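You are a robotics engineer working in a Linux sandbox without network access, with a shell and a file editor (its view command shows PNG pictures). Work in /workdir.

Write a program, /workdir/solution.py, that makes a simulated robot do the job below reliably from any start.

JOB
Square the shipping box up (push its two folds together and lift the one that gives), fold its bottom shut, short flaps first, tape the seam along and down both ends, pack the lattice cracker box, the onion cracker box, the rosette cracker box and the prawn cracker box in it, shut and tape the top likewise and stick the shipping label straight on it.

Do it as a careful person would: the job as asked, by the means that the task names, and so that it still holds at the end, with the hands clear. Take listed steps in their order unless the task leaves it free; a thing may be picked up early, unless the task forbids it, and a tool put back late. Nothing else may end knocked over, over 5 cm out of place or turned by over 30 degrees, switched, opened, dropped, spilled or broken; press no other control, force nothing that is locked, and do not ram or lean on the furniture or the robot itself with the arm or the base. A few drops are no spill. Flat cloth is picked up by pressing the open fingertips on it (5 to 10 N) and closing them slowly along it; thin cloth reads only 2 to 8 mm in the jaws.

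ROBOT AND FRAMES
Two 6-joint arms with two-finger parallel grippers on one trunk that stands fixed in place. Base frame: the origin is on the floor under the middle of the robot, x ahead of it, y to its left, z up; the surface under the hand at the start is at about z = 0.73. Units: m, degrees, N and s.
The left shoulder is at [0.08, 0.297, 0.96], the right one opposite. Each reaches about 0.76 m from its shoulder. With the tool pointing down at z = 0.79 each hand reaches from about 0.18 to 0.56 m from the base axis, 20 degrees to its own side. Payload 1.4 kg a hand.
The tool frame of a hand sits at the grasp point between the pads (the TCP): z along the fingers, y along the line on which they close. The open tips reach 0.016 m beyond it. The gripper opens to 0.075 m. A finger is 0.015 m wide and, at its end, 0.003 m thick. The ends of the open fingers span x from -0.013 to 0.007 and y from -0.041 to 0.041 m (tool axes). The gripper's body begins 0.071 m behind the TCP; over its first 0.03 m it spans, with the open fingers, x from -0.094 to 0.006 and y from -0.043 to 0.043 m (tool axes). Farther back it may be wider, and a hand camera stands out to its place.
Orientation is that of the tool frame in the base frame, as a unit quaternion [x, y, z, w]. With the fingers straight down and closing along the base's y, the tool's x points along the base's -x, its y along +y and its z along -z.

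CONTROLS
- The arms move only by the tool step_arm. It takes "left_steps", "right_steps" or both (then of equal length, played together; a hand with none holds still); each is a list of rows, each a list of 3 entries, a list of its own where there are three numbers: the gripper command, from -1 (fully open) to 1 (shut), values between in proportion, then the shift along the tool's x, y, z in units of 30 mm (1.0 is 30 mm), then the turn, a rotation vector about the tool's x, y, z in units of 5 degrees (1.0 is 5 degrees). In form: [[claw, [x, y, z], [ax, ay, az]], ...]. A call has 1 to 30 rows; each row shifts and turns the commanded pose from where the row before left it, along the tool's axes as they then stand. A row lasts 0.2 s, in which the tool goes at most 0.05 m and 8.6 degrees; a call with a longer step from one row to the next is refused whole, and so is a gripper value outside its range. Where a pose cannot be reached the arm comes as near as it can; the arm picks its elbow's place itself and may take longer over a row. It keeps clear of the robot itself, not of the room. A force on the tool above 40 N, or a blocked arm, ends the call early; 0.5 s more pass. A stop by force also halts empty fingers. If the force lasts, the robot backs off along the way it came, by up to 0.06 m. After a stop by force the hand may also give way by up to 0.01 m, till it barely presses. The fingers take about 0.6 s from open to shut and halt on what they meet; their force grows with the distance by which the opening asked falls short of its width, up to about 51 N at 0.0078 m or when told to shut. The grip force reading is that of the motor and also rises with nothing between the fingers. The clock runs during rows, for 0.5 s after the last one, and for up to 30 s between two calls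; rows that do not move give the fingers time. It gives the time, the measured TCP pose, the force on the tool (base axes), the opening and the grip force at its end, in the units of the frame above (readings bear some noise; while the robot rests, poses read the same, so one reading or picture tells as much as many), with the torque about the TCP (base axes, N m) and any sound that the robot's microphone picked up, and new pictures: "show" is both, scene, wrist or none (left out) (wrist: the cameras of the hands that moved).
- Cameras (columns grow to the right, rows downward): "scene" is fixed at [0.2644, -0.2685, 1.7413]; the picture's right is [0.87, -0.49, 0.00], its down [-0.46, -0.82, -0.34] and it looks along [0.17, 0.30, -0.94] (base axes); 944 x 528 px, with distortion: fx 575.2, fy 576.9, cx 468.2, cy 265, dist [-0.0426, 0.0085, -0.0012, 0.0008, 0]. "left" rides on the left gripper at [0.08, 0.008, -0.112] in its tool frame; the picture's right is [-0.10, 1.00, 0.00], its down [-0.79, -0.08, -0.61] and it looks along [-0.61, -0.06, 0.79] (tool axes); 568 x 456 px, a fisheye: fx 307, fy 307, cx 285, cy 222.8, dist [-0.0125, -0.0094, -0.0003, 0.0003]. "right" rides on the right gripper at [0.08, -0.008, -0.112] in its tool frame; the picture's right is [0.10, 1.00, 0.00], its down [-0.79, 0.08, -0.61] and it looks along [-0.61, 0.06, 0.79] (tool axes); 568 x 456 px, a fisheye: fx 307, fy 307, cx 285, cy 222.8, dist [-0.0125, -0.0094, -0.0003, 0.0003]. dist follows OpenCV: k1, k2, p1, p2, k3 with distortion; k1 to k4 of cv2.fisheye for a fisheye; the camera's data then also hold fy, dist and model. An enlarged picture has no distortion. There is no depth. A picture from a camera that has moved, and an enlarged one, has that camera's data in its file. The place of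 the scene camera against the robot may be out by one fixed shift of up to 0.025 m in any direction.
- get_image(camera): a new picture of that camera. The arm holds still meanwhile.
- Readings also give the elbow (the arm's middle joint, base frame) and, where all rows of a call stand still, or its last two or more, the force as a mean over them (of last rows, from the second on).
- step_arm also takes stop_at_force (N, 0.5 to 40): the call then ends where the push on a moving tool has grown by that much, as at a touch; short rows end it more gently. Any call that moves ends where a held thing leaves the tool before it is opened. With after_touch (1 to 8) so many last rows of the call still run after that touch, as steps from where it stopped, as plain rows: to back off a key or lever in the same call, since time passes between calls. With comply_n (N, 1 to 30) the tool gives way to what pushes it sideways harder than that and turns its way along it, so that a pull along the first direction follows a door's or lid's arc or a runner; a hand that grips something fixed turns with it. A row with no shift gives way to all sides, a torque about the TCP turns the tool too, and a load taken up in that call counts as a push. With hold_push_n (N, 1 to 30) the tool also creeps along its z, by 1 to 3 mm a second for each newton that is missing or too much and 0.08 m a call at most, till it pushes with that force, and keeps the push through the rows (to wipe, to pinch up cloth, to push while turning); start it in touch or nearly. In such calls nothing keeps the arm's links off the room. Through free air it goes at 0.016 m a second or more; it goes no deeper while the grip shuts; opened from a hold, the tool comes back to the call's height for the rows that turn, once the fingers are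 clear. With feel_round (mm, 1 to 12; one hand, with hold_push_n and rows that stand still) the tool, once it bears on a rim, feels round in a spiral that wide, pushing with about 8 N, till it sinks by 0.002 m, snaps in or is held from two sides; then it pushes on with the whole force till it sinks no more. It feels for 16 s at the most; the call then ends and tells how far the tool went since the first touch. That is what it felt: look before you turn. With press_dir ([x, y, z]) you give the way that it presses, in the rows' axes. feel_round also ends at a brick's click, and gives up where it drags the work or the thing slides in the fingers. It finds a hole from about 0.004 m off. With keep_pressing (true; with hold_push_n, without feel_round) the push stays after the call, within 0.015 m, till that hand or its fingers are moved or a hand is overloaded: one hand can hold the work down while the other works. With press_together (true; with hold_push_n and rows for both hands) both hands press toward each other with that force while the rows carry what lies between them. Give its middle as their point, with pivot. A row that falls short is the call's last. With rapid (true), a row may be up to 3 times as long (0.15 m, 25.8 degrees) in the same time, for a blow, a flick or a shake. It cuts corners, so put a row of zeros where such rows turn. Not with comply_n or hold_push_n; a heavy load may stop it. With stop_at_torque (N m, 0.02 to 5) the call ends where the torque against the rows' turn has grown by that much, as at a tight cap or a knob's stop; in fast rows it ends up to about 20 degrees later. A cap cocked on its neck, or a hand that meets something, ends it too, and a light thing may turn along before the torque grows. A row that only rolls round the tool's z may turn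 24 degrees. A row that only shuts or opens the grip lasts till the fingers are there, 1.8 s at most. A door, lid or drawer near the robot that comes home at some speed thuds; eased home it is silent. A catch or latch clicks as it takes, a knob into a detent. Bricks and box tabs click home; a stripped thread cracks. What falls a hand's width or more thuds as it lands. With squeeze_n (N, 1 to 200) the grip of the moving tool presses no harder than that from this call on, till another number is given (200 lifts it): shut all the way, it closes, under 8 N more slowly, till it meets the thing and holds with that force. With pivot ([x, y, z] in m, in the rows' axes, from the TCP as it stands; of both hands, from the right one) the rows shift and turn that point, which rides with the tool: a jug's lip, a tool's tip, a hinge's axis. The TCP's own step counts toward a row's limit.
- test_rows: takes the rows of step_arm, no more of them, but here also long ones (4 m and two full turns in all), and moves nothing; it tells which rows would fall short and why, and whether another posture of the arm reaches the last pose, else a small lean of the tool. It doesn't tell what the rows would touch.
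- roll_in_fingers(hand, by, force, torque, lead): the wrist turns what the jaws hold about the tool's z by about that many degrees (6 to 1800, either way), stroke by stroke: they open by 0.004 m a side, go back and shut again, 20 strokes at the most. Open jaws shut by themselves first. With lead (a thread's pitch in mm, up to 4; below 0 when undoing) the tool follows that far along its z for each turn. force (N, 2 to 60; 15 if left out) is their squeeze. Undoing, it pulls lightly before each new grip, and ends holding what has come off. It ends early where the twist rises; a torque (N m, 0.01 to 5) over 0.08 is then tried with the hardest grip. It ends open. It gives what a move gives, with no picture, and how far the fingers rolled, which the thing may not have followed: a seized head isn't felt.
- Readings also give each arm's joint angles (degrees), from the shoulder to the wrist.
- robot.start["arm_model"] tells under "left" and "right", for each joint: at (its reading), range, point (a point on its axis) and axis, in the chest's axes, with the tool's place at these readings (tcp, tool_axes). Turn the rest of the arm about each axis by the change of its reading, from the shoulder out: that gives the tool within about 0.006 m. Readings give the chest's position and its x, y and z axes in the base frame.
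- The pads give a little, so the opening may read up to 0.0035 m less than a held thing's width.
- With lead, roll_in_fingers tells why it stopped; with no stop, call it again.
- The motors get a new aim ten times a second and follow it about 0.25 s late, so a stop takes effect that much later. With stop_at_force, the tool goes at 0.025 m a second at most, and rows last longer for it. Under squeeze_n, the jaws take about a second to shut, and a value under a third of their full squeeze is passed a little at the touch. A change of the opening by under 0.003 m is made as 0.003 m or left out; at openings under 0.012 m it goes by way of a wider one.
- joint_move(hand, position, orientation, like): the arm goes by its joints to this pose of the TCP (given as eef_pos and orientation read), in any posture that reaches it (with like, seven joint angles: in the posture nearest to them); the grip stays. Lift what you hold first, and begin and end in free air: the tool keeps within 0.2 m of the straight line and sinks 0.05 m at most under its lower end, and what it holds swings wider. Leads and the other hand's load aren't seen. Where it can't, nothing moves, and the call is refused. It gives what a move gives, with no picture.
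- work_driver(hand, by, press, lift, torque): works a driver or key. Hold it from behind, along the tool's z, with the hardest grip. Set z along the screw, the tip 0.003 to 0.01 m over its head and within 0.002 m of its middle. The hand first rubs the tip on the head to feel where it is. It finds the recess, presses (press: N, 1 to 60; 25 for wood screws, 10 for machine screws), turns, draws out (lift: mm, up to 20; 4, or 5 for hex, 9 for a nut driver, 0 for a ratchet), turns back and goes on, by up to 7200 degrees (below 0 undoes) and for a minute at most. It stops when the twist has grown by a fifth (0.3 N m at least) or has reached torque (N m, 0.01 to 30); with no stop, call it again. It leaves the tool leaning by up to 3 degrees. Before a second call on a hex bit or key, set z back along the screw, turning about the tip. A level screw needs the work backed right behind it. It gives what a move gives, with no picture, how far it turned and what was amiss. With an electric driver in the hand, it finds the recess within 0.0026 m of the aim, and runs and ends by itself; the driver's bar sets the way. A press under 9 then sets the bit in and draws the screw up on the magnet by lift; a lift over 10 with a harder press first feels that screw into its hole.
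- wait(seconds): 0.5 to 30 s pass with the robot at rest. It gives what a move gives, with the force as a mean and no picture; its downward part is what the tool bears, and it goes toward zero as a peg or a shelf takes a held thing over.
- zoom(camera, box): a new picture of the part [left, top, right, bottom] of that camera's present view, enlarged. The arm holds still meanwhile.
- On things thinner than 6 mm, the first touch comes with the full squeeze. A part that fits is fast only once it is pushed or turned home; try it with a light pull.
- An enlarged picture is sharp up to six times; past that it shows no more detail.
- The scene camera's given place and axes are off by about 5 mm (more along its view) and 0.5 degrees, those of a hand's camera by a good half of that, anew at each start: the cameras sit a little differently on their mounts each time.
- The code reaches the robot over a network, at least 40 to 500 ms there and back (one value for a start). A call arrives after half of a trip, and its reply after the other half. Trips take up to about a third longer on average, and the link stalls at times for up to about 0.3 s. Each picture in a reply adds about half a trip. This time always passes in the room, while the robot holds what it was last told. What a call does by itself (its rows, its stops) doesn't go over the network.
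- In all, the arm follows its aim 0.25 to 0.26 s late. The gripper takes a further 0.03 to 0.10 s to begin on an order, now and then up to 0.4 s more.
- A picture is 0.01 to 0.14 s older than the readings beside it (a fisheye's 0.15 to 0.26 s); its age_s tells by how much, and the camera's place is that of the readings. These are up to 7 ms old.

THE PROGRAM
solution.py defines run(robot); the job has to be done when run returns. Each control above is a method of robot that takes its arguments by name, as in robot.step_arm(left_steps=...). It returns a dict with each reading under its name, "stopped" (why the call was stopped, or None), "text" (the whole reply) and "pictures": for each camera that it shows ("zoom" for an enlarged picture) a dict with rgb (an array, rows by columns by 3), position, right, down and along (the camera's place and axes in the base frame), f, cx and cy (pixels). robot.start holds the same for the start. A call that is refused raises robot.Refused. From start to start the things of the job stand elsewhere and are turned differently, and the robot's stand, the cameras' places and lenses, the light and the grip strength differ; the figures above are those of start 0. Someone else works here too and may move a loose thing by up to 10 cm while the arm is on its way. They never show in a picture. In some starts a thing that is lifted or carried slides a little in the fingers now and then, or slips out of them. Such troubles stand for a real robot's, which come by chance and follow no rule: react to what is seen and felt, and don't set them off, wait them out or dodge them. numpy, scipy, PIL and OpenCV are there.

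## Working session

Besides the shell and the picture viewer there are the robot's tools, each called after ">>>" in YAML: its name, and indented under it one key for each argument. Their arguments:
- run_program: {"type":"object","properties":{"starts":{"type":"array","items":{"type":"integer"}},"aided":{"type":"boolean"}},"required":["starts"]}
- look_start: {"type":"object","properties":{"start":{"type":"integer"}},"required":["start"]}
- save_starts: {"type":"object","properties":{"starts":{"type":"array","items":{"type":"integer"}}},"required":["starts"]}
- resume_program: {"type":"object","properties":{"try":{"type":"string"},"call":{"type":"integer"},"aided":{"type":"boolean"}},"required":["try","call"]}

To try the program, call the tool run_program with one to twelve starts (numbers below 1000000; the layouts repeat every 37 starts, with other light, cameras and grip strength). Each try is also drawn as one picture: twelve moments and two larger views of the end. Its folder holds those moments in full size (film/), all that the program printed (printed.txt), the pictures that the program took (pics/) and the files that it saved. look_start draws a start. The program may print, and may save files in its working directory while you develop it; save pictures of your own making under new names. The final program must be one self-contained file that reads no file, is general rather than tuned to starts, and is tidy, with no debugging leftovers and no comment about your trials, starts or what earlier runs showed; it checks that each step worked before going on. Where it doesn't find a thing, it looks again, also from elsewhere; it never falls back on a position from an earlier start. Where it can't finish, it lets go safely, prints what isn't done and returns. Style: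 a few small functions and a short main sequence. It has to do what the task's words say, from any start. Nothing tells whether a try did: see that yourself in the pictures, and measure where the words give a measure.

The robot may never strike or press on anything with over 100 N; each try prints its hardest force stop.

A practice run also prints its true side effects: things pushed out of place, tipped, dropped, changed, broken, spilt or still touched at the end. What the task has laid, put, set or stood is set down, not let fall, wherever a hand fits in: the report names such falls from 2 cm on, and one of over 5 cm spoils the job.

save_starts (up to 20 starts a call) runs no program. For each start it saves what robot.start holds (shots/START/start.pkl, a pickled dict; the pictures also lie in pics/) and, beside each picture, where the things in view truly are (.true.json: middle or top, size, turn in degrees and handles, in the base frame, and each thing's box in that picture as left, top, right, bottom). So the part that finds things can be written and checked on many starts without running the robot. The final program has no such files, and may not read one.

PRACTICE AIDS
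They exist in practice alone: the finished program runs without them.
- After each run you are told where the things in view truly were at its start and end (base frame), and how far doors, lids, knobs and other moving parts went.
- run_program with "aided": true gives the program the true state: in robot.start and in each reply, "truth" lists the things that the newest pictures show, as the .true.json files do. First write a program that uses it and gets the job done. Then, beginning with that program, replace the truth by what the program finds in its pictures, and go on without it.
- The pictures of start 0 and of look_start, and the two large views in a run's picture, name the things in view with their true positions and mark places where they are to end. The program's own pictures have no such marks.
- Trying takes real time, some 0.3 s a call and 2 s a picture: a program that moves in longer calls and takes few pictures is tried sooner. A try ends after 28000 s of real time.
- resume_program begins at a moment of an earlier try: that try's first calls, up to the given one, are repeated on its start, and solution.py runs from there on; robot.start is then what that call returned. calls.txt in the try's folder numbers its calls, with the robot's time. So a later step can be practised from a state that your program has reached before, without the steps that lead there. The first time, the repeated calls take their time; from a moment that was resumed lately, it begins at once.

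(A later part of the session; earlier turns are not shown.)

```bash
cd /workdir; cat src/f_box.py src/g_fold.py
```

```text
# ---------------------------------------------------------------- the shipping box

FOOTPRINT = grid((-0.11, -0.04, 0.04, 0.11), (-0.08, 0, 0.08), [0])
LEFT, RIGHT, NEAR, FAR = range(4)
BOTTOM_UP, TOP_UP = (dict(upper=np.full(4, angle), lower=np.full(4, 90 - angle)) for angle in (90., 0.))
RESTS = (pose(UPRIGHT * Z), pose(0.844 * Z, spin(1, -90)), pose(0.814 * Z, spin(0, 90)))
FOLDS = ((0, 0, 0, 0), (90, 0, 0, 0), (0, 90, 0, 0), (90, 45, 0, 15), (90, 90, 0, 0), (90, 90, 0, 30), (90, 90, 0, 55),
         (90, 90, 45, 30), (90, 90, 53, 53), (90, 90, 90, 90))


def skew(shear, wall):
    """From the middle of a sheared box to the frame that fits its near (-1) or far (1) wall."""
    return pose(0.081 * wall * (toward(shear) - Y))


def prised(shear):
    """From the frame of the flat box to that of the box that lies there opened a little."""
    return pose((-0.02, 0, 0)) @ LYING @ skew(2, -1) @ skew(shear, 1)


class Station:
    """Some work at the box: the height of its frame, the spot liked for it, the turns allowed and the hands' goals."""

    def __init__(self, scene, z, liked, turns, goals, outline=FOOTPRINT):
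        self.scene, self.z, self.liked, self.turns, self.goals, self.outline = scene, z, liked, np.array(turns), goals, outline

    def rate(self, frames, but=(), least=-10):
        """Scores frames by their room and by how easy the goals are.

        A goal may hold several poses, of which the easiest counts, or several stages of those.
        """
        blocks, score = self.scene.blocks("box", *but), self.scene.room(frames, self.outline, ("box",) + but)
        for arm, goal in self.goals:
            good = score > least
            score[good] = np.minimum(score[good], arm.ease(frames[good, None, None], goal, blocks, 0.04, least=least).min(1).max(1))
        return score

    def best(self, but=(), enough=14):
        """A frame at which the goals are easy, as near to the liked spot as may be, and its score."""
        spots = grid(np.arange(0.26, 0.6, 0.012), np.arange(-0.34, 0.12, 0.012), self.liked[2] + self.turns)
        costs, best = length((spots - self.liked) * [25, 25, 0.12]), (-np.inf, None, None)
        for part in np.array_split(costs.argsort(), 12):
            if enough - costs[part[0]] > best[0]:
                frames = level(spots[part], self.z)
                score = self.rate(frames, but, max(-15, best[0] + costs[part[0]]))
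                best = max(best, *zip(np.minimum(score, enough) - costs[part], frames, score), key=lambda choice: choice[0])
        return best[1:]


class Box:
    """The opened box: the frame of its middle, its shear, and the angles of its upper and lower flaps."""

    def __init__(self, scene, T, shear):
        self.scene, self.rig, self.T, self.shear = scene, scene.rig, T, shear
        self.upper, self.lower = np.zeros((2, 4))
        self.grip, self.taped, self.packed = None, False, []
        scene.box = self

    @property
    def empty(self):
        return self.lower.max() < 45

    @property
    def lying(self):
        return self.T[2, 2] < 0.7

    def wall(self, wall):
        return self.T @ skew(self.shear, wall)

    def faces(self):
        return carton(self.shear, self.upper, self.lower)

    def blocks(self):
        return [(pose(middle, frame(np.cross(a, b), a)), np.array([length(a), length(b), 0.002]))
                for middle, a, b in moved(self.T, self.faces())]

    def fit(self, views, lost, reach, shear, bend):
        """Fits the frame, the shear and the upper flaps to views; returns the share of the outline that shows.

        If the box is lost, it is sought first, turned by up to that angle.
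        """
        if lost:
            spots = grid(*[np.arange(-0.14, 0.14, 0.013) * (1 + lost / 200)] * 2, range(-lost, lost + 1, 8)) + self.T[:3, 3] * [1, 1, 0]
            spot = next(search(views, model((moved(pose(R=self.T[:3, :3]), self.faces()), "card")), self.T[2, 3], spots, 1))
            self.T, reach = level(spot, self.T[2, 3]) @ pose(R=self.T[:3, :3]), 0.02
        near = self.wall(-1)
        fit = Fit(lambda x: moved(nudged(near, x[:6]) @ skew(x[6], 1), carton(x[6], x[7:], self.lower)), ["card"] * 12,
                  np.r_[np.zeros(6), self.shear, self.upper],
                  np.r_[[5 if lost else 1] * 2, 400 * reach, reach, reach, 0.011 if lost else 0.003, shear, np.broadcast_to(bend, 4)], views, reach)
        self.shear, self.upper = fit.x[6], fit.x[7:]
        self.T = nudged(near, fit.x[:6] * [0, 0, 1, 1, 1, 0]) @ skew(self.shear, 1)
        return fit.share

    def look(self, reach=0.015, shear=2, bend=5, or_else=(), unlikely=(), searches=(0, 40)):
        """Corrects what is known of the box from pictures, and returns how far it is from where it was.

        or_else and unlikely list other states that it may be in.
        """
        views, before, tried = self.scene.views(self.T[:3, 3]), self.T, []
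        for lost in searches:
            for doubt, state in [(0, {})] + [(0.03, state) for state in or_else] + [(0.12, state) for state in unlikely]:
                box = copy.copy(self)
                vars(box).update(state)
                share = box.fit(views, lost, reach, shear, bend)
                area = sum(view.covered(box.blocks(), "card", before[:3, 3]) for view in views)
                tried.append((share + 40 * area - doubt - 0.04 * bool(lost), share, box))
            _, share, box = max(tried, key=lambda trial: trial[0])
            if share > (0.45 if lost else 0.58):
                vars(self).update(vars(box))
                return length(self.T[:3, 3] - before[:3, 3])
        raise Trouble("the box is not where it should be")

    def locate(self):
        """Finds the box anew, however it has come to lie, and how far its flaps are folded."""
        spots, states = [spot_of(self.T) + (0, 0, turn) for turn in (0, 180)], []
        if self.empty and not self.taped:
            plain = dict(upper=np.zeros(4))
            states += [dict(plain, T=level(spots[0], STANDING), shear=shear) for shear in (15, 42, 70, 90)]
            states += [dict(plain, T=level(spot, FLAT) @ prised(shear), shear=shear) for spot in spots for shear in (2, 25, 50, 80)]
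        elif self.taped and not self.packed:
            states += [dict(BOTTOM_UP, T=level(spots[0], STANDING))]
            states += [dict(TOP_UP, T=level(spot, 0) @ rest) for spot in spots for rest in RESTS]
        self.look(0.02, 8, 8, states, searches=[88])
        if not self.lying and self.shear > 52:
            self.look(0.015, 4, 12, [dict(upper=np.array(angles, float)) for angles in FOLDS])
        if self.lying and self.shear < 12:
            self.T, self.shear = lengthwise(self.scene.views(self.T[:3, 3]), level(spot_of(self.T), FLAT)) @ LYING, 2

    def take(self, arm, wall, grip):
        """Grips the near or far upper flap; grip gives the hand's pose for its side and the flap's angle."""
        def goal():
            return self.wall(wall) @ grip(arm.side, self.upper[FAR if wall > 0 else NEAR])

        for _ in range(4):
            away = self.way_off(arm, goal())
            self.scene.transit(arm, shifted(goal(), away), 0.06)
            if self.look() > 0.02:
                continue
            self.rig.settle({arm: shifted(goal(), 0.6 * away)}, tries=1)
            self.rig.settle({arm: goal()})
            self.rig.grip(arm, 0, 4, squeeze_n=200)
            if arm.width > 0.001:
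                return self.hold(arm, wall)
            self.leave(arm)
        raise Trouble("the %s hand got no grip on the flap" % arm.name)

    def hold(self, arm, wall):
        self.grip = arm, wall, inverse(self.wall(wall)) @ arm.pose

    def bend(self, grip, angle):
        """Turns the flap that is held to this angle."""
        arm, wall, _ = self.grip
        flap = FAR if wall > 0 else NEAR
        held = arm.pose @ inverse(grip(arm.side, self.upper[flap]))
        for stage in np.linspace(self.upper[flap], angle, int(abs(angle - self.upper[flap]) / 20 + 1.6))[1:]:
            self.rig.settle({arm: grip(arm.side, stage)}, held)
            self.upper[flap] = stage
        self.hold(arm, wall)

    def leave(self, arm):
        self.grip = None if self.grip and self.grip[0] is arm else self.grip
        self.rig.grip(arm, 0.052, 2)
        self.rig.go({arm: shifted(arm.pose, self.way_off(arm, arm.pose))}, speed=0.02)

    def way_off(self, arm, T):
        """The shift that takes open fingers off a flap: back along them as far as the arm can, else out past its edge."""
        ways = np.array([(0.07, 0.035), (0.04, 0.05), (0.015, 0.06), (-0.005, 0.07)]) @ [-T[:3, 2], self.T[:3, 2]]
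        return arm.easiest(pose(), shifted(T, ways), self.scene.blocks("box"))[0][:3, 3] - T[:3, 3]

    def carry(self, goal, lift):
        """Takes the box by the flap that is held to a new frame, with its lowest edge lift above the table."""
        arm, wall, grip = self.grip
        grip, faces = skew(self.shear, wall) @ grip, self.faces()
        corners = (grid([1], (-1, 1), (-1, 1)) @ faces).reshape(-1, 3)
        way = [blend(self.T, goal, share) for share in np.linspace(0, 1, 7)]
        way = [raised(B, TABLE + lift - place(B, corners)[:, 2].min()) for B in way]
        arm.carry(None, 1.2, inverse(grip)[:3, 3])
        for stage in (way[:3], way[3:5], way[5:]):
            self.rig.go({arm: [B @ grip for B in stage]}, learn=0.6, speed=0.015, turn=5)
        arm.carry(None)
        self.rig.settle({arm: goal @ grip}, learn=0.6)
        check(arm.width > 0.001, "the box slipped out of the %s hand" % arm.name)
        self.T = goal


def next_slide(scene, F, goal, outline, points):
    """The best stage on the way from frame F to the goal, and the points at which the hands press for that."""
    rig, blocks = scene.rig, scene.blocks("box")
    way = spot_of(goal) - spot_of(F)
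    way[2] = wrapped(way[2])
    steps = np.vstack([way, grid(*[np.arange(-0.12, 0.13, 0.02)] * 2, range(-36, 37, 9))])
    frames = level(spot_of(F) + steps * np.linspace(0, 1, 4)[:, None, None], F[2, 3])
    room = scene.room(frames, outline, ("box",))
    fine = (room.min(0) > min(2, room[0, 0] - 3)) & (np.abs(steps) < (0.15, 0.15, 46)).all(1)
    for i in np.argsort(length((steps - way) * [1, 1, 0.003]) + ~fine)[:200]:
        P = place(frames[:, i], points)
        easy = [np.minimum(arm.ease(pose(), pressing(arm, P), blocks, 0.02).min(0), 10) for arm in rig.arms]
        score = np.minimum(easy[0][:, None], easy[1]) * ((P[:, :, None, 1] - P[:, None, :, 1]).min(0) > 0.115)
        if score.max() > 4:
            pair = np.unravel_index((score + 15 * length(points[:, None] - points) * (score > 4)).argmax(), score.shape)
            return frames[1:, i], dict(zip(rig.arms, points[list(pair)]))
    raise Trouble("the box cannot be slid to where it is needed")


def slide(box, station, points, lying=pose()):
    """Slides the flat or the closed box, under two pressing hands, to where the work at it is easy."""
    scene, rig = box.scene, box.rig
    goal, best = station.best(enough=12)

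    def hands(F, z=0., force=0.):
        return {arm: (raised(pressing(arm, place(F, point)), z), -force * Z) for arm, point in chosen.items()}

    for _ in range(7):
        F = box.T @ inverse(lying)
        if station.rate(F[None])[0] > min(7, best - 3) or apart(F, goal) < 0.018:
            return
        frames, chosen = next_slide(scene, F, goal, station.outline, points)
        for arm, (T, _) in hands(F, 0.015).items():
            scene.transit(arm, backed(T, 0.03), 0.02)
        if box.look(0.015, 0.1, 0.1) > 0.02:
            continue
        rig.go(hands(box.T @ inverse(lying), 0.015), speed=0.015)
        rig.go(hands(box.T @ inverse(lying), 0, 5), learn=0.6, touching=rig.arms, speed=0.007)
        for F in frames:
            rig.go(hands(F, 0, 5), learn=0.6, touching=rig.arms, speed=0.01)
        box.T = F @ lying
        for _ in range(4):
            box.look(0.025, 0.1, 0.1)
            lack = difference(frames[-1] @ lying, box.T)
            if apart(frames[-1] @ lying, box.T) < 0.01 or length(lack[3:]) > 0.05:
                break
            F = nudged(F, lack)
            rig.go(hands(F, 0, 5), learn=0.3, touching=rig.arms, speed=0.007)
            box.T = nudged(box.T, lack / 2)
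        rig.go({arm: [arm.pose, backed(arm.pose, 0.06)] for arm in rig.arms}, speed=0.015)
        box.look(0.02, 0.1, 0.1)


# ---------------------------------------------------------------- squaring up

FLAT_OUTLINE = grid(np.linspace(-0.19, 0.19, 7), np.linspace(-0.13, 0.13, 5), [0])


def opening_station(box):
    (left, right), (x, y, heading) = box.rig.arms, spot_of(box.T)
    goals = [(left, (at_fold(1, 0.214), 20 * X - 6 * Z)), (right, at_fold(-1, 0.22)), (right, shifted(at_fold(-1, 0.06), 0.16 * Z))]
    goals += [(left, prised(25) @ skew(25, 1) @ T) for T in SCOOP]
    return Station(box.scene, FLAT, (x, y, np.clip(wrapped(heading + 90), -20, 15) - 90), range(-42, 43, 6), goals, FLAT_OUTLINE)


def prise(box, first):
    """Pushes the flat box's two folds together and lifts the right one, so that the box stays a little open.

    The right fingertips try heights about the first: too low, the fold does not give; too high, they ride over it.
    """
    scene, rig, (left, right) = box.scene, box.rig, box.rig.arms
    F = box.T @ inverse(LYING)
    pin, pusher = (arm.easiest(F, at_fold(arm.side, 0.217), scene.blocks("box"), 0)[0] for arm in rig.arms)
    scene.transit(left, F @ raised(pin, 0.05), 0)
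    scene.transit(right, F @ raised(pusher, 0.05), 0)
    if box.look(0.015, 0.1, 0.1) > 0.02:
        return
    F = box.T @ inverse(LYING)
    rig.settle({left: raised(pin, 0.02), right: raised(pusher, 0.02)}, F)
    rig.go({left: raised(pin, -0.014), right: raised(pusher, -0.014)}, F, speed=0.005)
    pin, pusher = (pose((inverse(F) @ arm.pose)[:3, 3], T[:3, :3]) for arm, T in ((left, pin), (right, pusher)))

    def push(stages):
        """Stages are the force and the height of the right hand; returns how far that is from where it landed."""
        rig.go({left: [(pin, 0.9 * max(force, 3) * X - 6 * Z) for force, _ in stages],
                right: [(shifted(pusher, (x + 0.016 * (force == 0), 0, z)), -force * X) for force, z in stages]}, F, speed=0.01)
        return (inverse(F) @ right.pose - pusher)[[0, 2], 3]

    rig.go({left: [(pin, -6 * Z), (pin, 3 * X - 6 * Z)], right: [raised(pusher, 0.008), shifted(pusher, (-0.075, 0, 0.006))]}, F, speed=0.012)
    x, bias = (inverse(F) @ right.pose - pusher)[[0, 2], 3] - [0, 0.006]
    for height in np.maximum(first + np.array([0, -0.002, 0.002, -0.004, 0.001]), 0.001):
        for _ in range(4):
            reached, z = push([(0, height - bias), (4, height - bias)])
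            bias += z - height
            if abs(z - height) < 0.001:
                break
        x = reached
        if x - push([(10, height), (12, height + 0.025), (26, height + 0.03), (24, height + 0.07)])[0] > 0.025:
            arc = [shifted(pusher, (x - 0.162, 0, 0) + 0.162 * toward(angle)[[0, 2, 1]]) for angle in (55, 80, 60, 45, 28)]
            rig.go({left: (pin, 4 * X - 6 * Z), right: [(T, -4 * X) for T in arc[:2]] + arc[2:]}, F, speed=0.015)
            break
        push([(12, height), (0, height)])
    rig.go({left: [pin, shifted(pin, (-0.02, 0, 0.1))], right: shifted(inverse(F) @ right.pose, (0.03, 0, 0.05))}, F, speed=0.015)
    box.look(0.02, 6, 2, [dict(T=F @ prised(25), shear=25)])


def unfold(box):
    for height in (0.0065, 0.004, 0.002, 0.0055, 0.003):
        slide(box, opening_station(box), grid((-0.15, -0.08, 0.08, 0.15), (-0.08, 0, 0.08), [0.004]), LYING)
        prise(box, height)
        if box.shear > 12:
            return
        box.shear, box.upper, box.T = 2, np.zeros(4), level(spot_of(box.T), FLAT) @ LYING
    raise Trouble("the flat box would not open")


def standing_station(box):
    left = box.rig.left
    goals = [(left, raised(skew(42, 1) @ LIFTING_GRIP, z)) for z in (0, 0.05)] + [(left, skew(42, -1) @ flap_grip(1))]
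    return Station(box.scene, STANDING, (0.44, -0.08, -70), range(-30, 61, 10), goals, FOOTPRINT @ [X, toward(42), Z])


def stand_up(box):
    """Takes the lying box by the flap on top and stands it on its top flaps."""
    scene, rig, left = box.scene, box.rig, box.rig.left
    grip = LIFTING_GRIP
    goal = standing_station(box).best()[0]
    scene.watch(rig.right, min(goal, box.T, key=lambda T: T[1, 3]))
    for _ in range(3):
        scene.transit(left, raised(box.wall(1) @ SCOOP[0], 0.05), 0.064)
        if box.look(0.015, 4, 2) < 0.02:
            break
    for T in SCOOP[:2]:
        rig.settle({left: T}, box.wall(1))
    left.jaws = 0
    rig.go({left: SCOOP[2]}, box.wall(1), hold=5, squeeze_n=6)
    rig.go({left: SCOOP[3]}, box.wall(1), speed=0.012)
    rig.grip(left, 0, squeeze_n=200)
    check(left.width > 0.001, "the left hand got no grip on the flap")
    box.shear, box.grip = 42, (left, 1, grip)
    box.T = left.pose @ inverse(skew(42, 1) @ grip)
    box.carry(goal, 0.03)
    box.leave(left)
    box.look(0.02, 10)


def square(box):
    """Bends the walls' creases past square, so that they spring back by little."""
    rig, (left, right), B = box.rig, box.rig.arms, box.wall(-1)
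    held, start = inverse(B) @ left.pose, shifted(on_right_wall(box.shear), 0.05 * X)
    lifted = [raised(on_right_wall(shear), 0.025) for shear in (60, 85, 100, 114, 95, 75, 60)]
    box.scene.transit(right, B @ raised(start, 0.025), 0)
    rig.settle({left: raised(held, 0.025)}, B)
    rig.go({right: lifted[:3]}, B, speed=0.015)
    rig.settle({left: raised(held, 0.025), right: lifted[3]}, B)
    rig.go({left: raised(held, 0.025), right: lifted[4:]}, B, speed=0.015)
    rig.settle({left: raised(held, -0.003), right: shifted(lifted[-1], 0.03 * X)}, B)
    box.shear, box.T = 68, B @ skew(68, 1)
    box.look(0.015, 8)
    check(box.shear > 52, "the box did not stay square")


# ---------------------------------------------------------------- folding

BEFORE_PUSH = level((-0.005, -0.018, -4), 0)
LID_POINTS = grid((-0.085, 0, 0.085), (-0.06, 0.06), [LID - 0.002])


def short_flap_station(box, first):
    """The short flaps are folded beginning with the arm first."""
    second = box.rig.other(first)
    goals = [(second, flap_grip(second.side)), (first, end_grip(first.side))] + [(box.rig.left, end_grip(1, angle)) for angle in (0, 58)]
    for arm in box.rig.arms:
        goals += [(arm, on_short_flap(arm.side, 0)), (arm, (on_short_flap(arm.side, 60), 4 * arm.side * X - 6 * Z))]
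    goals += [(arm, (on_short_flap(arm.side, 165), -4 * arm.side * X)) for arm in box.rig.arms if arm.side > 0 or arm is first]
    z = STANDING if first.side < 0 else UPRIGHT
    return Station(box.scene, z, (0.45, -0.08, -85), range(-21, 22, 7), goals)


def bend_short_flap(box, arm, aside):
    """Bends a short flap far down into the box, so that it springs back to level; returns whether it did.

    The push is made aside, by the wall that is held, since it would otherwise shear the box and jam the flap.
    """
    rig, (other, wall, _), side = box.rig, box.grip, arm.side
    B, e, this = box.wall(wall), side * X, np.arange(4) == (LEFT if side > 0 else RIGHT)
    held = inverse(B) @ other.pose

    def on(angle):
        return on_short_flap(side, angle, aside)

    def push(angle, tries):
        force = np.interp(angle, (0, 20, 60, 80), (1, 4, 4, 2)) * spin(1, side * angle) @ e
        rig.settle({arm: (on(angle), force), other: (held, -force * X)}, B, tries, slack=0.025)

    def bent(angle):
        return dict(upper=np.where(this, angle, box.upper))

    def look(angle, or_else, unlikely=()):
        vars(box).update(bent(angle), shear=89, T=B)
        box.look(0.012, 5, np.where(this, 15, 4), [or_else], unlikely)

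    box.scene.transit(arm, B @ shifted(on(0), -(0.035 + 0.12 * toward(box.shear)[0]) * e), 0.062)
    rig.go({arm: shifted(on(0), -0.02 * e)}, B, speed=0.012)
    for angle in (0, 12, 22, 32):
        push(angle, 2)
    look(28, dict(bent(13), shear=107, T=B @ skew(107, -wall)))
    if box.shear > 99 and box.empty:
        rig.go({arm: shifted(on(0), -0.07 * e), other: held}, B, speed=0.015)
        box.shear, box.T = 72, B @ skew(72, -wall)
        return False
    for angle, tries in ((45, 3), (60, 1), (80, 1)):
        push(angle, tries)
    rig.go({arm: [on(110), (on(140), -2 * e), (on(166), -4 * e)], other: [held, (held, 2 * e), (held, 4 * e)]}, B, speed=0.012)
    for _ in range(5):
        deep = shifted(on(166), (inverse(B) @ other.pose - held)[:3, 3] * [1, 1, 0])
        if (inverse(B) @ arm.pose - deep)[:3, 3] @ e < 0.002:
            break
        rig.go({arm: (deep, -4 * e), other: (held, 4 * e)}, B, 1, 0.03)
    rig.go({arm: [on(140), on(110), on(80), on(50), shifted(on(30), -0.03 * e + 0.025 * Z)], other: held}, B, speed=0.02)
    look(90, bent(150), [bent(15), bent(45)])
    box.upper = np.minimum(box.upper, 90)
    return box.upper[this] > 70


def fold_short_flap(box, arm, asides):
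    done = box.upper[LEFT if arm.side > 0 else RIGHT] > 78
    check(done or any(bend_short_flap(box, arm, aside) for aside in asides), "a short flap would not stay down")


def trap_short_flap(box):
    """Holds the right flap down on the load while the far flap swings over it."""
    rig, (left, right), B = box.rig, box.rig.arms, box.T
    held = inverse(B) @ left.pose @ inverse(end_grip(1))
    box.scene.transit(right, B @ shifted(holding_short_flap(0), 0.04 * X), 0)
    for angle in (0, 15, 30, 45, 60, 80, 97):
        rig.settle({right: holding_short_flap(angle), left: held @ end_grip(1)}, B)
    for angle in (20, 40, 60):
        rig.settle({right: holding_short_flap(97), left: held @ end_grip(1, angle)}, B)
    rig.go({right: [holding_short_flap(80), holding_short_flap(50), shifted(holding_short_flap(30), (0.05, 0, 0.01))]}, B, speed=0.015)
    box.upper[[RIGHT, FAR]] = 86, 58


def fold_short_flaps(box):
    """Each short flap is pushed against a hold on the long flap that keeps the box square."""
    empty = box.empty
    first, second = box.rig.arms[::-1] if empty else box.rig.arms
    box.take(second, -1, flap_grip)
    box.bend(flap_grip, 0)
    goal = short_flap_station(box, first).best()[0]
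    box.scene.watch(first, goal)
    box.carry(goal @ skew(box.shear, 1), 0.025 if box.shear < 60 else 0.006)
    box.look()
    if box.shear < 60:
        square(box)
    fold_short_flap(box, first, (-0.029, -0.034, -0.038) if empty else (-0.022,) * 3)
    box.take(first, 1, end_grip)
    box.leave(second)
    box.bend(end_grip, 0)
    if empty:
        fold_short_flap(box, second, (0, 0, 0))
        box.take(second, 1, end_grip)
        box.leave(first)
        box.bend(end_grip, 58)
    else:
        trap_short_flap(box)
    box.look()
    check(box.upper[[LEFT, RIGHT]].min() > 75 and box.upper[FAR] > 40, "the short flaps are not under the far flap")
    box.hold(box.rig.left, 1)


def taping_station(box, z):
    left, right = box.rig.arms
    gunner = holding(copy.copy(right), "gun", TAPING_GRIP)
    goals = [(left, BEFORE_PUSH @ end_grip(1, 58)), (left, end_grip(1, 28)), (right, BEFORE_PUSH @ on_near_flap(0)),
             (right, (on_near_flap(90), -11 * Z)), (left, on_far_flap(15, 0.06)), (left, (on_far_flap(88, 0.044), -10 * Z)),
             (left, (on_lid(0), -14 * Z))]
    goals += [(gunner, (rolling(x, height, tilt) @ TAPING_GRIP, np.array(force))) for x, height, tilt, force in (
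        (0.145, -0.055, LEAD, (0, 0, 0)), (0.145, 0.03, LEAD, (0, 0, 0)), (0, 0.012, 0, (0, 0, -7)), (-0.09, 0.012, 50, (0, 0, -5)),
        (-0.15, -0.055, 50, (0, 0, 0)), (-0.125, -0.055, 32, (4, 0, 0)))]
    goals += [] if z == STANDING else [(left, laying(1)[:, None]), (right, on_label(0.025, 0))]
    return Station(box.scene, z, (0.47, -0.12, -40), range(-24, 19, 6), goals)


def lift_off(box, arm, away):
    """Takes a pressing hand off the lid: first its force, then straight up, then away."""
    T = inverse(box.T) @ arm.pose
    box.rig.go({arm: [T, raised(T, 0.03), shifted(T, away)]}, box.T, speed=0.015)


def press_seam(box, stages):
    """Brings the left hand's two fingers down on the long flaps; a stage is the far flap's angle and the jaws' width."""
    rig, left, B = box.rig, box.rig.left, box.T
    box.scene.transit(left, B @ raised(on_far_flap(*stages[0]), 0.045), stages[0][1])
    for angle, width in (*stages, (80, 0.044)):
        left.jaws = width
        rig.settle({left: on_far_flap(angle, width)}, B, slack=0.027)
    rig.settle({left: (on_far_flap(88, 0.044), -10 * Z)}, B, learn=0.5, touching=[left])
    box.upper = np.full(4, 90.)


def fold_near_flap(box, goal):
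    """Turns the box by its far flap and folds the near flap, which pushes the box on a little."""
    scene, rig, (left, right) = box.scene, box.rig, box.rig.arms
    if not box.grip:
        box.take(left, 1, end_grip)
        box.bend(end_grip, 58)
    scene.watch(right, goal)
    box.carry(goal @ BEFORE_PUSH, 0.003)
    box.look()
    B = box.T
    held = inverse(B) @ left.pose @ inverse(end_grip(1, 58))
    scene.transit(right, B @ shifted(on_near_flap(0), -0.035 * Y), 0.06)
    for near, far in ((0, 58), (15, 58), (28, 52), (42, 40), (56, 28), (72, 28), (88, 28)):
        force = min(7, near / 2) * spin(0, -near) @ Y
        rig.settle({right: (on_near_flap(near), force), left: (held @ end_grip(1, far), -0.8 * force[1] * Y)}, B, 4, 0.004, slack=0.03)
        check(left.width > 0.001, "the far flap slipped out of the left hand")
    rig.settle({right: (on_near_flap(90), -11 * Z)}, B, learn=0.7, touching=[right])
    box.leave(left)
    box.upper[[NEAR, FAR]] = 88, 27
    box.look(bend=(2, 2, 8, 8), unlikely=[dict(upper=np.array([90, 90, 5, 30.]))])
    check(box.upper[NEAR] > 70, "the near flap did not go down")


def fold_long_flaps(box):
    """Ends with the left hand pressing on both; they may be held down already by a piece of tape."""
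    station = taping_station(box, STANDING if box.empty else UPRIGHT)
    if box.upper.min() > 80:
        slide(box, station, LID_POINTS)
        press_seam(box, [(64, 0.044)])
    else:
        fold_near_flap(box, station.best()[0])
        press_seam(box, ((15, 0.06), (32, 0.06), (48, 0.05), (64, 0.044)))
        lift_off(box, box.rig.right, (0, -0.06, 0.07))
    box.look(bend=(1, 1, 8, 8), unlikely=[dict(upper=np.array([90, 90, 45, 90.]))])
    check(box.upper.min() > 80, "the long flaps are not held down")
```

```bash
cd /workdir; cat src/h_tape.py src/i_flip.py src/j_pack.py src/k_label.py src/x_main.py
```

```text
# ---------------------------------------------------------------- taping

class Strip:
    """One strip of tape, rolled up the right end, along the seam and down the left end.

    x and z are where the roller is, with heights counted from the lid as the roller feels it, and y is where it finds the seam.
    """

    def __init__(self, box):
        self.box, self.rig, self.B, (self.left, self.right) = box, box.rig, box.T, box.rig.arms
        lean = np.clip(difference(TAPING_GRIP, self.right.grip)[1], -3, 3)
        self.grip = pose(ROLLER, spin(1, lean)) @ pose(-ROLLER) @ self.right.grip
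        self.x = self.y = self.z = 0.

    def roll(self, x, z, tilt, push=(0, 0, 0), y=0., learn=0.5, speed=0.015, lid=None):
        """Moves the roller, and the left hand if it has a goal on the lid."""
        goals = {self.right: (rolling(x, z, tilt, self.y + y) @ self.grip, np.array(push)), **({self.left: lid} if lid else {})}
        self.rig.go(goals, self.B, learn, touching=[arm for arm in goals if goals[arm][1].any()], speed=speed)
        self.x, _, self.z = place(inverse(self.B) @ self.right.pose, self.right.tip) - LID * Z

    def hover(self, x, z, tilt, y=0.):
        self.rig.settle({self.right: rolling(x, z, tilt, self.y + y) @ self.grip}, self.B, 4, 0.004, 0.7, 0.015)

    def lay(self, way, push, lid=None):
        """Rolls along a way until the tape is heard to run; if it is not, the roller is off the seam and tries either side."""
        self.rig.heard = ""
        for y in (0, 0.011, -0.011, 0.02, -0.02):
            for x, z, tilt in way + way[-1:] * (1 + (y != 0)):
                self.roll(x, z, tilt, push, y, lid=lid)
                if "rip" in self.rig.heard:
                    self.y += 0.8 * y
                    return
        raise Trouble("the tape does not run")

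    def up_right_end(self):
        self.hover(0.085, 0.025, LEAD, -0.055)
        self.roll(0.085, 0.008, LEAD, -4 * Z, -0.055, speed=0.006)
        self.B = raised(self.B, self.z - 0.012)
        self.roll(0.1, 0.03, LEAD, y=-0.04)
        self.hover(0.14, 0.02, LEAD)
        self.hover(0.14, -0.048, LEAD)
        self.lay([(0.122, -0.054, LEAD), (0.122, -0.04, LEAD)], -4.5 * X)
        self.roll(0.122, -0.027, LEAD, -4.5 * X)
        if self.z < -0.02:
            self.lay([(0.122, -0.008, LEAD)], -4.5 * X)
        edge = self.x
        self.roll(edge + 0.016, -0.01, LEAD)
        self.roll(edge + 0.016, 0.024, LEAD)
        self.hover(edge - 0.021, 0.022, LEAD)
        self.lay([(edge - 0.021, 0.012, 0), (edge - 0.038, 0.012, 0)], -7 * Z)

    def along_seam(self):
        """The left hand gives up the seam once the tape holds it, and then keeps the box from sliding."""
        box, rig, left = self.box, self.rig, self.left
        for x in (0.06, 0.037, 0.012):
            self.lay([(x, 0.012, 0)], -7 * Z)
        lift_off(box, left, (-0.04, 0.08, 0.06))
        box.scene.transit(left, box.T @ backed(on_lid(0.04), 0.03), 0)
        for x, tilt in ((-0.015, 15), (-0.045, 32), (-0.075, 48)):
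            self.lay([(x, 0.012, tilt)], -7 * Z)
        rig.settle({left: on_lid(0.025)}, box.T)
        rig.go({left: (on_lid(0.002), -14 * Z)}, box.T, 0.5, touching=[left], speed=0.008)
        self.roll(-0.09, 0.012, 50, -6 * Z)
        self.B = raised(self.B, self.z - 0.012)
        for x in np.arange(-0.1, -0.16, -0.01):
            self.roll(x, 0.012, 50, -6 * Z, learn=0.2)
            if self.z < 0.004:
                break
        self.hover(self.x - 0.008, -0.012, 50)

    def down_left_end(self):
        """Ends by tipping the gun until its blade parts the tape."""
        lid = (on_lid(0.002), -14 * Z - 3 * X)
        self.roll(self.x + 0.012, -0.012, 50, 4.5 * X, lid=lid)
        for z in (-0.031, -0.049):
            if self.z > z + 0.011:
                self.lay([(self.x, z, 50)], 4.5 * X, lid)
        for tilt in (42, 33, 25):
            if "snap" not in self.rig.heard.split("rip")[-1]:
                self.roll(self.x, -0.05, tilt, 4 * X)
        self.roll(self.x - 0.035, -0.05, 35, lid=(on_lid(0.002), -8 * Z))


def take_gun(box):
    """Takes the gun up and brings it over the box; one that sits badly in the hand is set down and taken anew."""
    scene, right = box.scene, box.rig.right
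    for _ in range(8):
        if readiness(scene, "gun")[1] < 3:
            clear_away(scene, "gun")
        elif take(scene, right, "gun", GUN_GRIP):
            regard_gun(scene)
            scene.transit(right, box.T @ rolling(0.1, 0.06, LEAD, -0.05) @ TAPING_GRIP, speed=0.025)
            if still_held(scene, right, "gun"):
                if regard_gun(scene) and apart(right.grip, TAPING_GRIP) < 0.035:
                    return
                put(scene, right, "gun", scene.aside["gun"])
    raise Trouble("the tape gun could not be taken up")


def tape_seam(box):
    """Lays a strip on the seam that the left hand holds shut."""
    scene, rig, (left, right) = box.scene, box.rig, box.rig.arms
    take_gun(box)
    strip = Strip(box)
    try:
        strip.up_right_end()
        strip.along_seam()
        strip.down_left_end()
    finally:
        T = shifted(inverse(box.T) @ right.pose, 0.015 * np.sign(strip.x) * (strip.z < 0) * X)
        rig.go({right: [T, raised(T, 0.05 - strip.z)]}, box.T, speed=0.015)
    lift_off(box, left, (-0.03, 0.03, 0.05))
    scene.watch(left, box.T)
    put(scene, right, "gun", scene.aside["gun"])
    scene.watch(right, box.T)
    box.look(0.03, 1, 3, unlikely=[dict(upper=np.array([90, 90, 53, 53.]))])
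    check(box.upper.min() > 80, "the tape does not hold the seam")
    box.taped = True


# ---------------------------------------------------------------- turning over

TURNED = pose((-0.024, 0, UPRIGHT - STANDING))
ON_END = pose((-0.03, 0, -0.017), spin(1, -90))


def turning_station(box):
    goals = [(arm, shifted(clamps(arm.side)[[0, 3, 7]], gap * arm.side * Y)) for arm in box.rig.arms for gap in (-0.015, 0.03)]
    return Station(box.scene, STANDING, (0.42, -0.12, -15), range(-18, 19, 6), goals, grid((-0.17, 0, 0.15), (-0.08, 0, 0.08), [0]))


def roll_over(box):
    """Lifts the box between two fingertips, rolls it over its right end and sets it down on its bottom."""
    scene, rig = box.scene, box.rig
    slide(box, turning_station(box), LID_POINTS)
    ways = {}
    for arm in rig.arms:
        T = clamps(arm.side)
        score = [arm.ease(box.T, goal, scene.blocks("box"), 0, TABLE) for goal in ((T, -9 * arm.side * Y), shifted(T[[0, -1]], 0.03 * arm.side * Y))]
        ways[arm] = T[:, np.vstack(score).min(0).argmax()]

    def hands(stage, gap=0., force=0.):
        return {arm: (shifted(way[stage], gap * arm.side * Y), -force * arm.side * Y) for arm, way in ways.items()}

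    for _ in range(3):
        for arm, (T, _) in hands(0, 0.035).items():
            scene.transit(arm, box.T @ T, 0)
        if box.look(0.015, 1, 1) < 0.02:
            break
    rig.settle(hands(0, 0.015), box.T)
    rig.go(hands(0, 0, 3), box.T, 0.6, touching=rig.arms, speed=0.008)
    for stage in range(8):
        rig.go(hands(stage, 0, 9), box.T, 0.6, touching=rig.arms, speed=0.012, turn=5)
        if length(rig.left.pose[:3, 3] - rig.right.pose[:3, 3]) < 0.17:
            break
    rig.go(hands(stage), box.T, speed=0.01)
    rig.go(hands(stage, 0.035), box.T, speed=0.015)
    others = [dict(BOTTOM_UP, T=box.T), dict(T=box.T @ ON_END)]
    vars(box).update(TOP_UP, T=box.T @ TURNED)
    for arm in rig.arms:
        scene.watch(arm, box.T)
    box.look(0.03, 1, 2, others)


def turn_over(box):
    """Ends with the box carried by a flap, which also rights it if it lies, to where it is packed."""
    if box.empty:
        roll_over(box)
    check(not box.empty, "the box did not turn over")
    goal, blocks = packing_station(box).best()[0], box.scene.blocks("box")

    def ease(plan):
        T, arm, wall = plan
        return arm.ease(np.array([blend(T, goal, share) for share in (0, 0.5, 1)]), flap_grip(arm.side, 0, wall), blocks).min()

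    box.T, arm, wall = max(itertools.product([box.T] + [box.T @ HALF_TURN] * (not box.packed), box.rig.arms, (-1, 1)), key=ease)
    box.take(arm, wall, lambda side, angle: flap_grip(side, angle, wall))
    box.carry(goal, 0.03 if box.lying else 0.006)
    box.leave(arm)
    box.scene.watch(box.rig.right, goal)
    box.look(0.02, 1)


# ---------------------------------------------------------------- packing

SLOTS = ((1, -0.027), (-1, -0.027), (1, 0.011), (-1, 0.011))


def packing_station(box):
    left, right = box.rig.arms
    goals = [(right, flap_grip(-1)), (right, raised(flap_grip(-1), 0.03)), (left, in_box(0.045, 0, 0.178))]
    goals += [(left, in_box(0.058, 0.045 * side, z, 9 * side)) for side in (1, -1) for z in (-0.027, 0.08)]
    return Station(box.scene, UPRIGHT, (0.44, -0.02, -80), range(-14, 36, 7), goals)


def stow(box, name, side, z):
    """Lets the cracker box in the left hand down along a long wall at the right end; returns whether it got there."""
    scene, rig, left = box.scene, box.rig, box.rig.left

    def go(x, y, height, lean=0, tries=1, **options):
        rig.settle({left: in_box(x, side * y, height, side * lean)}, box.T, tries, **options)

    for _ in range(3):
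        scene.transit(left, box.T @ in_box(0.045, 0, 0.178), speed=0.025)
        if not still_held(scene, left, name):
            return False
        if box.look(0.015, 1, 3) < 0.02:
            break
    go(0.045, 0, 0.135, tries=2)
    go(0.058, 0, 0.13, tries=2, tolerance=0.003)
    go(0.058, 0.02, z + 0.075, 8, learn=0.3)
    go(0.058, 0.046, z + 0.05, 10, 2, slack=0.025)
    go(0.058, 0.044, z + 0.012, 8, 2, slack=0.025)
    go(0.058, 0.042, z - 0.003, 6, learn=0.3, speed=0.007)
    left.carry(None)
    rig.grip(left, 0.063)
    rig.go({left: [in_box(0.058, 0.04 * side, z + 0.04, 8 * side), in_box(0.055, 0.02 * side, 0.09), in_box(0.05, 0, 0.175)]}, box.T, speed=0.02)
    return True


def pack(box):
    scene, left = box.scene, box.rig.left
    for _ in range(20):
        waiting = [name for name in CRACKERS if name not in box.packed]
        if not waiting:
            scene.watch(left, box.T)
            return box.look(0.015, 1, 3)
        grip, score, name = max(((*readiness(scene, name), name) for name in waiting), key=lambda choice: choice[1])
        if score < 1:
            clear_away(scene, min(waiting, key=lambda name: length((scene.at[name][:3, 3] - left.axis))))
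        elif take(scene, left, name, grip) and stow(box, name, *SLOTS[len(box.packed)]):
            box.packed.append(name)
    raise Trouble("the %s cracker box could not be packed" % waiting[0])


# ---------------------------------------------------------------- the label

LABEL_Y = 0.027


def laying(roll):
    """The hand's poses that lay the hanging label on the box, and that back away from it."""
    return np.array([pose((x, LABEL_Y, 0.049 + z), flat_hand(pitch, roll)) for x, z, pitch in (
        (-0.03, 0.085, 72), (-0.032, 0.065, 74), (-0.043, 0.045, 78), (-0.052, 0.025, 80), (-0.056, 0.014, 80),
        (-0.085, 0.014, 80), (-0.1, 0.03, 72))])


def on_label(x, z):
    return tip_at((x, LABEL_Y, 0.049 + z), down(90, 40), STRAIGHT_EDGE)


def label_in(scene, T, reach):
    """Looks for the label about a frame; returns its spot in that frame, if it shows."""
    fit = Fit(lambda x: moved(T @ level(x, 0), sheet(0, 0, 0.057, 0.038)), ["label"], np.zeros(3), (reach, reach, 500 * reach),
              scene.views(T[:3, 3]), reach, 0.008)
    return fit.x if fit.share > 0.55 else None


def take_label(box):
    """Pinches the end of the label that stands out from its feeder and peels it off."""
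    scene, rig, (left, right) = box.scene, box.rig, box.rig.arms
    scene.watch(right, box.T)
    for _ in range(4):
        pitch, roll = grid((72, 64), (1, -1)).T
        grips = pose((-0.057, 0, 0.004), flat_hand(pitch, roll))
        ease = [left.ease(scene.at["label"], T, scene.blocks("label"), 0.03) for T in (grips, shifted(grips, -0.05 * X), raised(grips, 0.1))]
        left.grip = grip = grips[(np.minimum(np.min(ease, 0), 8) + roll).argmax()]
        scene.transit(left, scene.at["label"] @ shifted(grip, (-0.05, 0, 0.01)), 0.03)
        if scene.recheck("label") > 0.02:
            continue
        L = scene.at["label"]
        rig.settle({left: shifted(grip, -0.04 * X)}, L, 3, 0.002)
        rig.settle({left: grip}, L, 3, 0.002)
        rig.grip(left, 0, 4, squeeze_n=200)
        rig.go({left: [shifted(grip, d) for d in ((0, 0, 0.01), (0.005, 0, 0.025), (0.01, 0, 0.05), (0, 0, 0.1))]}, L, 0.3, speed=0.006)
        return left.carry([[0, 0, 0.06, 0.05]], name="label")
    raise Trouble("the label does not stay in place")


def stick_label(box):
    scene, rig, (left, right) = box.scene, box.rig, box.rig.arms
    way = laying(np.sign(left.grip[2, 1]))
    for _ in range(3):
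        scene.transit(left, box.T @ raised(way[0], 0.02), speed=0.02)
        if box.look(0.015, 1, 1) < 0.02:
            break
    B = box.T
    left.carry(None)
    for T in way[:5]:
        rig.settle({left: T}, B, tolerance=0.003)
    scene.transit(right, B @ on_label(0.025, 0.05), 0.03)
    rig.settle({right: on_label(0.025, 0.02)}, B)
    rig.go({right: (on_label(0.025, 0), -8 * Z)}, B, 0.5, touching=[right], speed=0.008)
    rig.grip(left, 0.012)
    rig.go({left: list(way[5:])}, B, 0.3, speed=0.006)
    scene.park(left)
    for x in (0.04, 0, -0.04):
        rig.go({right: (on_label(x, 0), -7 * Z)}, B, 0.5, touching=[right], speed=0.008)
    rig.go({right: [right.pose, raised(right.pose, 0.05)]}, speed=0.015)
    scene.watch(right, B)


def check_label(box):
    box.look(0.015, 1, 1)
    spot = label_in(box.scene, box.T @ pose((0, LABEL_Y, LID)), 0.015)
    check(spot is not None and abs(spot[2]) < 8, "the label does not lie straight on the box")


# ---------------------------------------------------------------- the job

def make_room(box):
    """Moves the things that are in the way of the work, or that the left hand cannot reach."""
    scene, rig = box.scene, box.rig
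    stations = [opening_station(box), standing_station(box), turning_station(box), packing_station(box)]
    stations += [short_flap_station(box, arm) for arm in rig.arms] + [taping_station(box, z) for z in (STANDING, UPRIGHT)]
    for _ in range(4):
        if readiness(scene, "gun")[1] < 3:
            clear_away(scene, "gun")
    for station in stations:
        ideal, best = station.best(LOOSE)
        hindering = LOOSE if station.best()[1] < min(7, best - 2) else ()
        for name in sorted(hindering, key=lambda name: -length((scene.at[name] - ideal)[:3, 3])):
            others = tuple(other for other in hindering if other != name)
            hindering = others if station.best(others)[1] >= min(7, best - 2) else hindering
        for name in hindering:
            clear_away(scene, name)
    for name in CRACKERS:
        alone = copy.copy(scene)
        alone.at, alone.box = {key: T for key, T in scene.at.items() if key == name or key not in CRACKERS}, None
        if slanted(alone, rig.left, name, scene.at[name], CRACKER_GRIPS)[1].max() < 1:
            clear_away(scene, name)


def tidy_up(box):
    """Puts the gun back, as near to where it lay as there is room."""
    scene, home = box.scene, box.scene.home["gun"]

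    def nearness(frames):
        return -100 * length(place(frames, GUN_OUTLINE) - place(home, GUN_OUTLINE)).mean(-1)

    scene.park(box.rig.left)
    frames = level(spot_of(home) + GUN_STEPS, home[2, 3])
    frames = frames[scene.room(frames, GUN_OUTLINE[3:], ("gun",), 0) > 2]
    frames = frames[handle_reach(scene, frames) > 3]
    frames = frames[np.argsort(-nearness(frames))[:20]]
    for _ in range(3):
        if len(frames) and nearness(scene.at["gun"]) < nearness(frames[0]) - 2.5:
            move(scene, "gun", frames, nearness(frames))
    if nearness(scene.at["gun"]) < -4 and handle_reach(scene, home[None])[0] < 3:
        drag_gun(scene, nearness)
    scene.park(box.rig.right)


def recover(box):
    """Frees both hands, and looks at the box and at what has been dropped."""
    scene, rig = box.scene, box.rig
    for arm in rig.arms:
        if arm.holds:
            rig.go({arm: [arm.pose, raised(arm.pose, 0.05)]}, speed=0.015)
        else:
            box.leave(arm)
    for arm in rig.arms:
        if arm.holds in LOOSE:
            put(scene, arm, arm.holds, scene.aside[arm.holds])
        scene.watch(arm, box.T, None if arm.holds else OPEN)
    box.locate()
    for name in LOOSE:
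        if name not in scene.at and name not in box.packed:
            scene.seek(name)


CLOSING = (fold_short_flaps, fold_long_flaps, tape_seam)
STEPS = (make_room, unfold, stand_up, *CLOSING, turn_over, pack, *CLOSING, take_label, stick_label, tidy_up, check_label)


def due(box, number):
    """The number of the step to go on with, by the look of the box, after this one has failed."""
    if STEPS[number] not in (unfold, stand_up, *CLOSING):
        return number - (STEPS[number] is pack)
    if box.lying:
        return STEPS.index(unfold if box.shear < 12 else stand_up)
    first = STEPS.index(fold_short_flaps, 0 if box.empty else STEPS.index(pack))
    return first + int(box.upper[[LEFT, RIGHT]].min() > 78 and box.shear > 75)


def work(box, number=0):
    """Does the steps from this one on, and returns those that are left undone."""
    setbacks = 0
    while number < len(STEPS) and setbacks < 8:
        if succeeds(STEPS[number], box):
            number += 1
        elif any(succeeds(recover, box) for _ in range(3)):
            number, setbacks = due(box, number), setbacks + 1
        else:
            break
    return STEPS[number:]


def run(robot):
    scene, undone = Scene(Rig(robot)), STEPS
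    if any(succeeds(Scene.survey, scene) for _ in range(2)):
        undone = work(Box(scene, scene.at.pop("flat") @ LYING, 2))
    if undone:
        print("Not done:", ", ".join(step.__name__.replace("_", " ") for step in undone))
```

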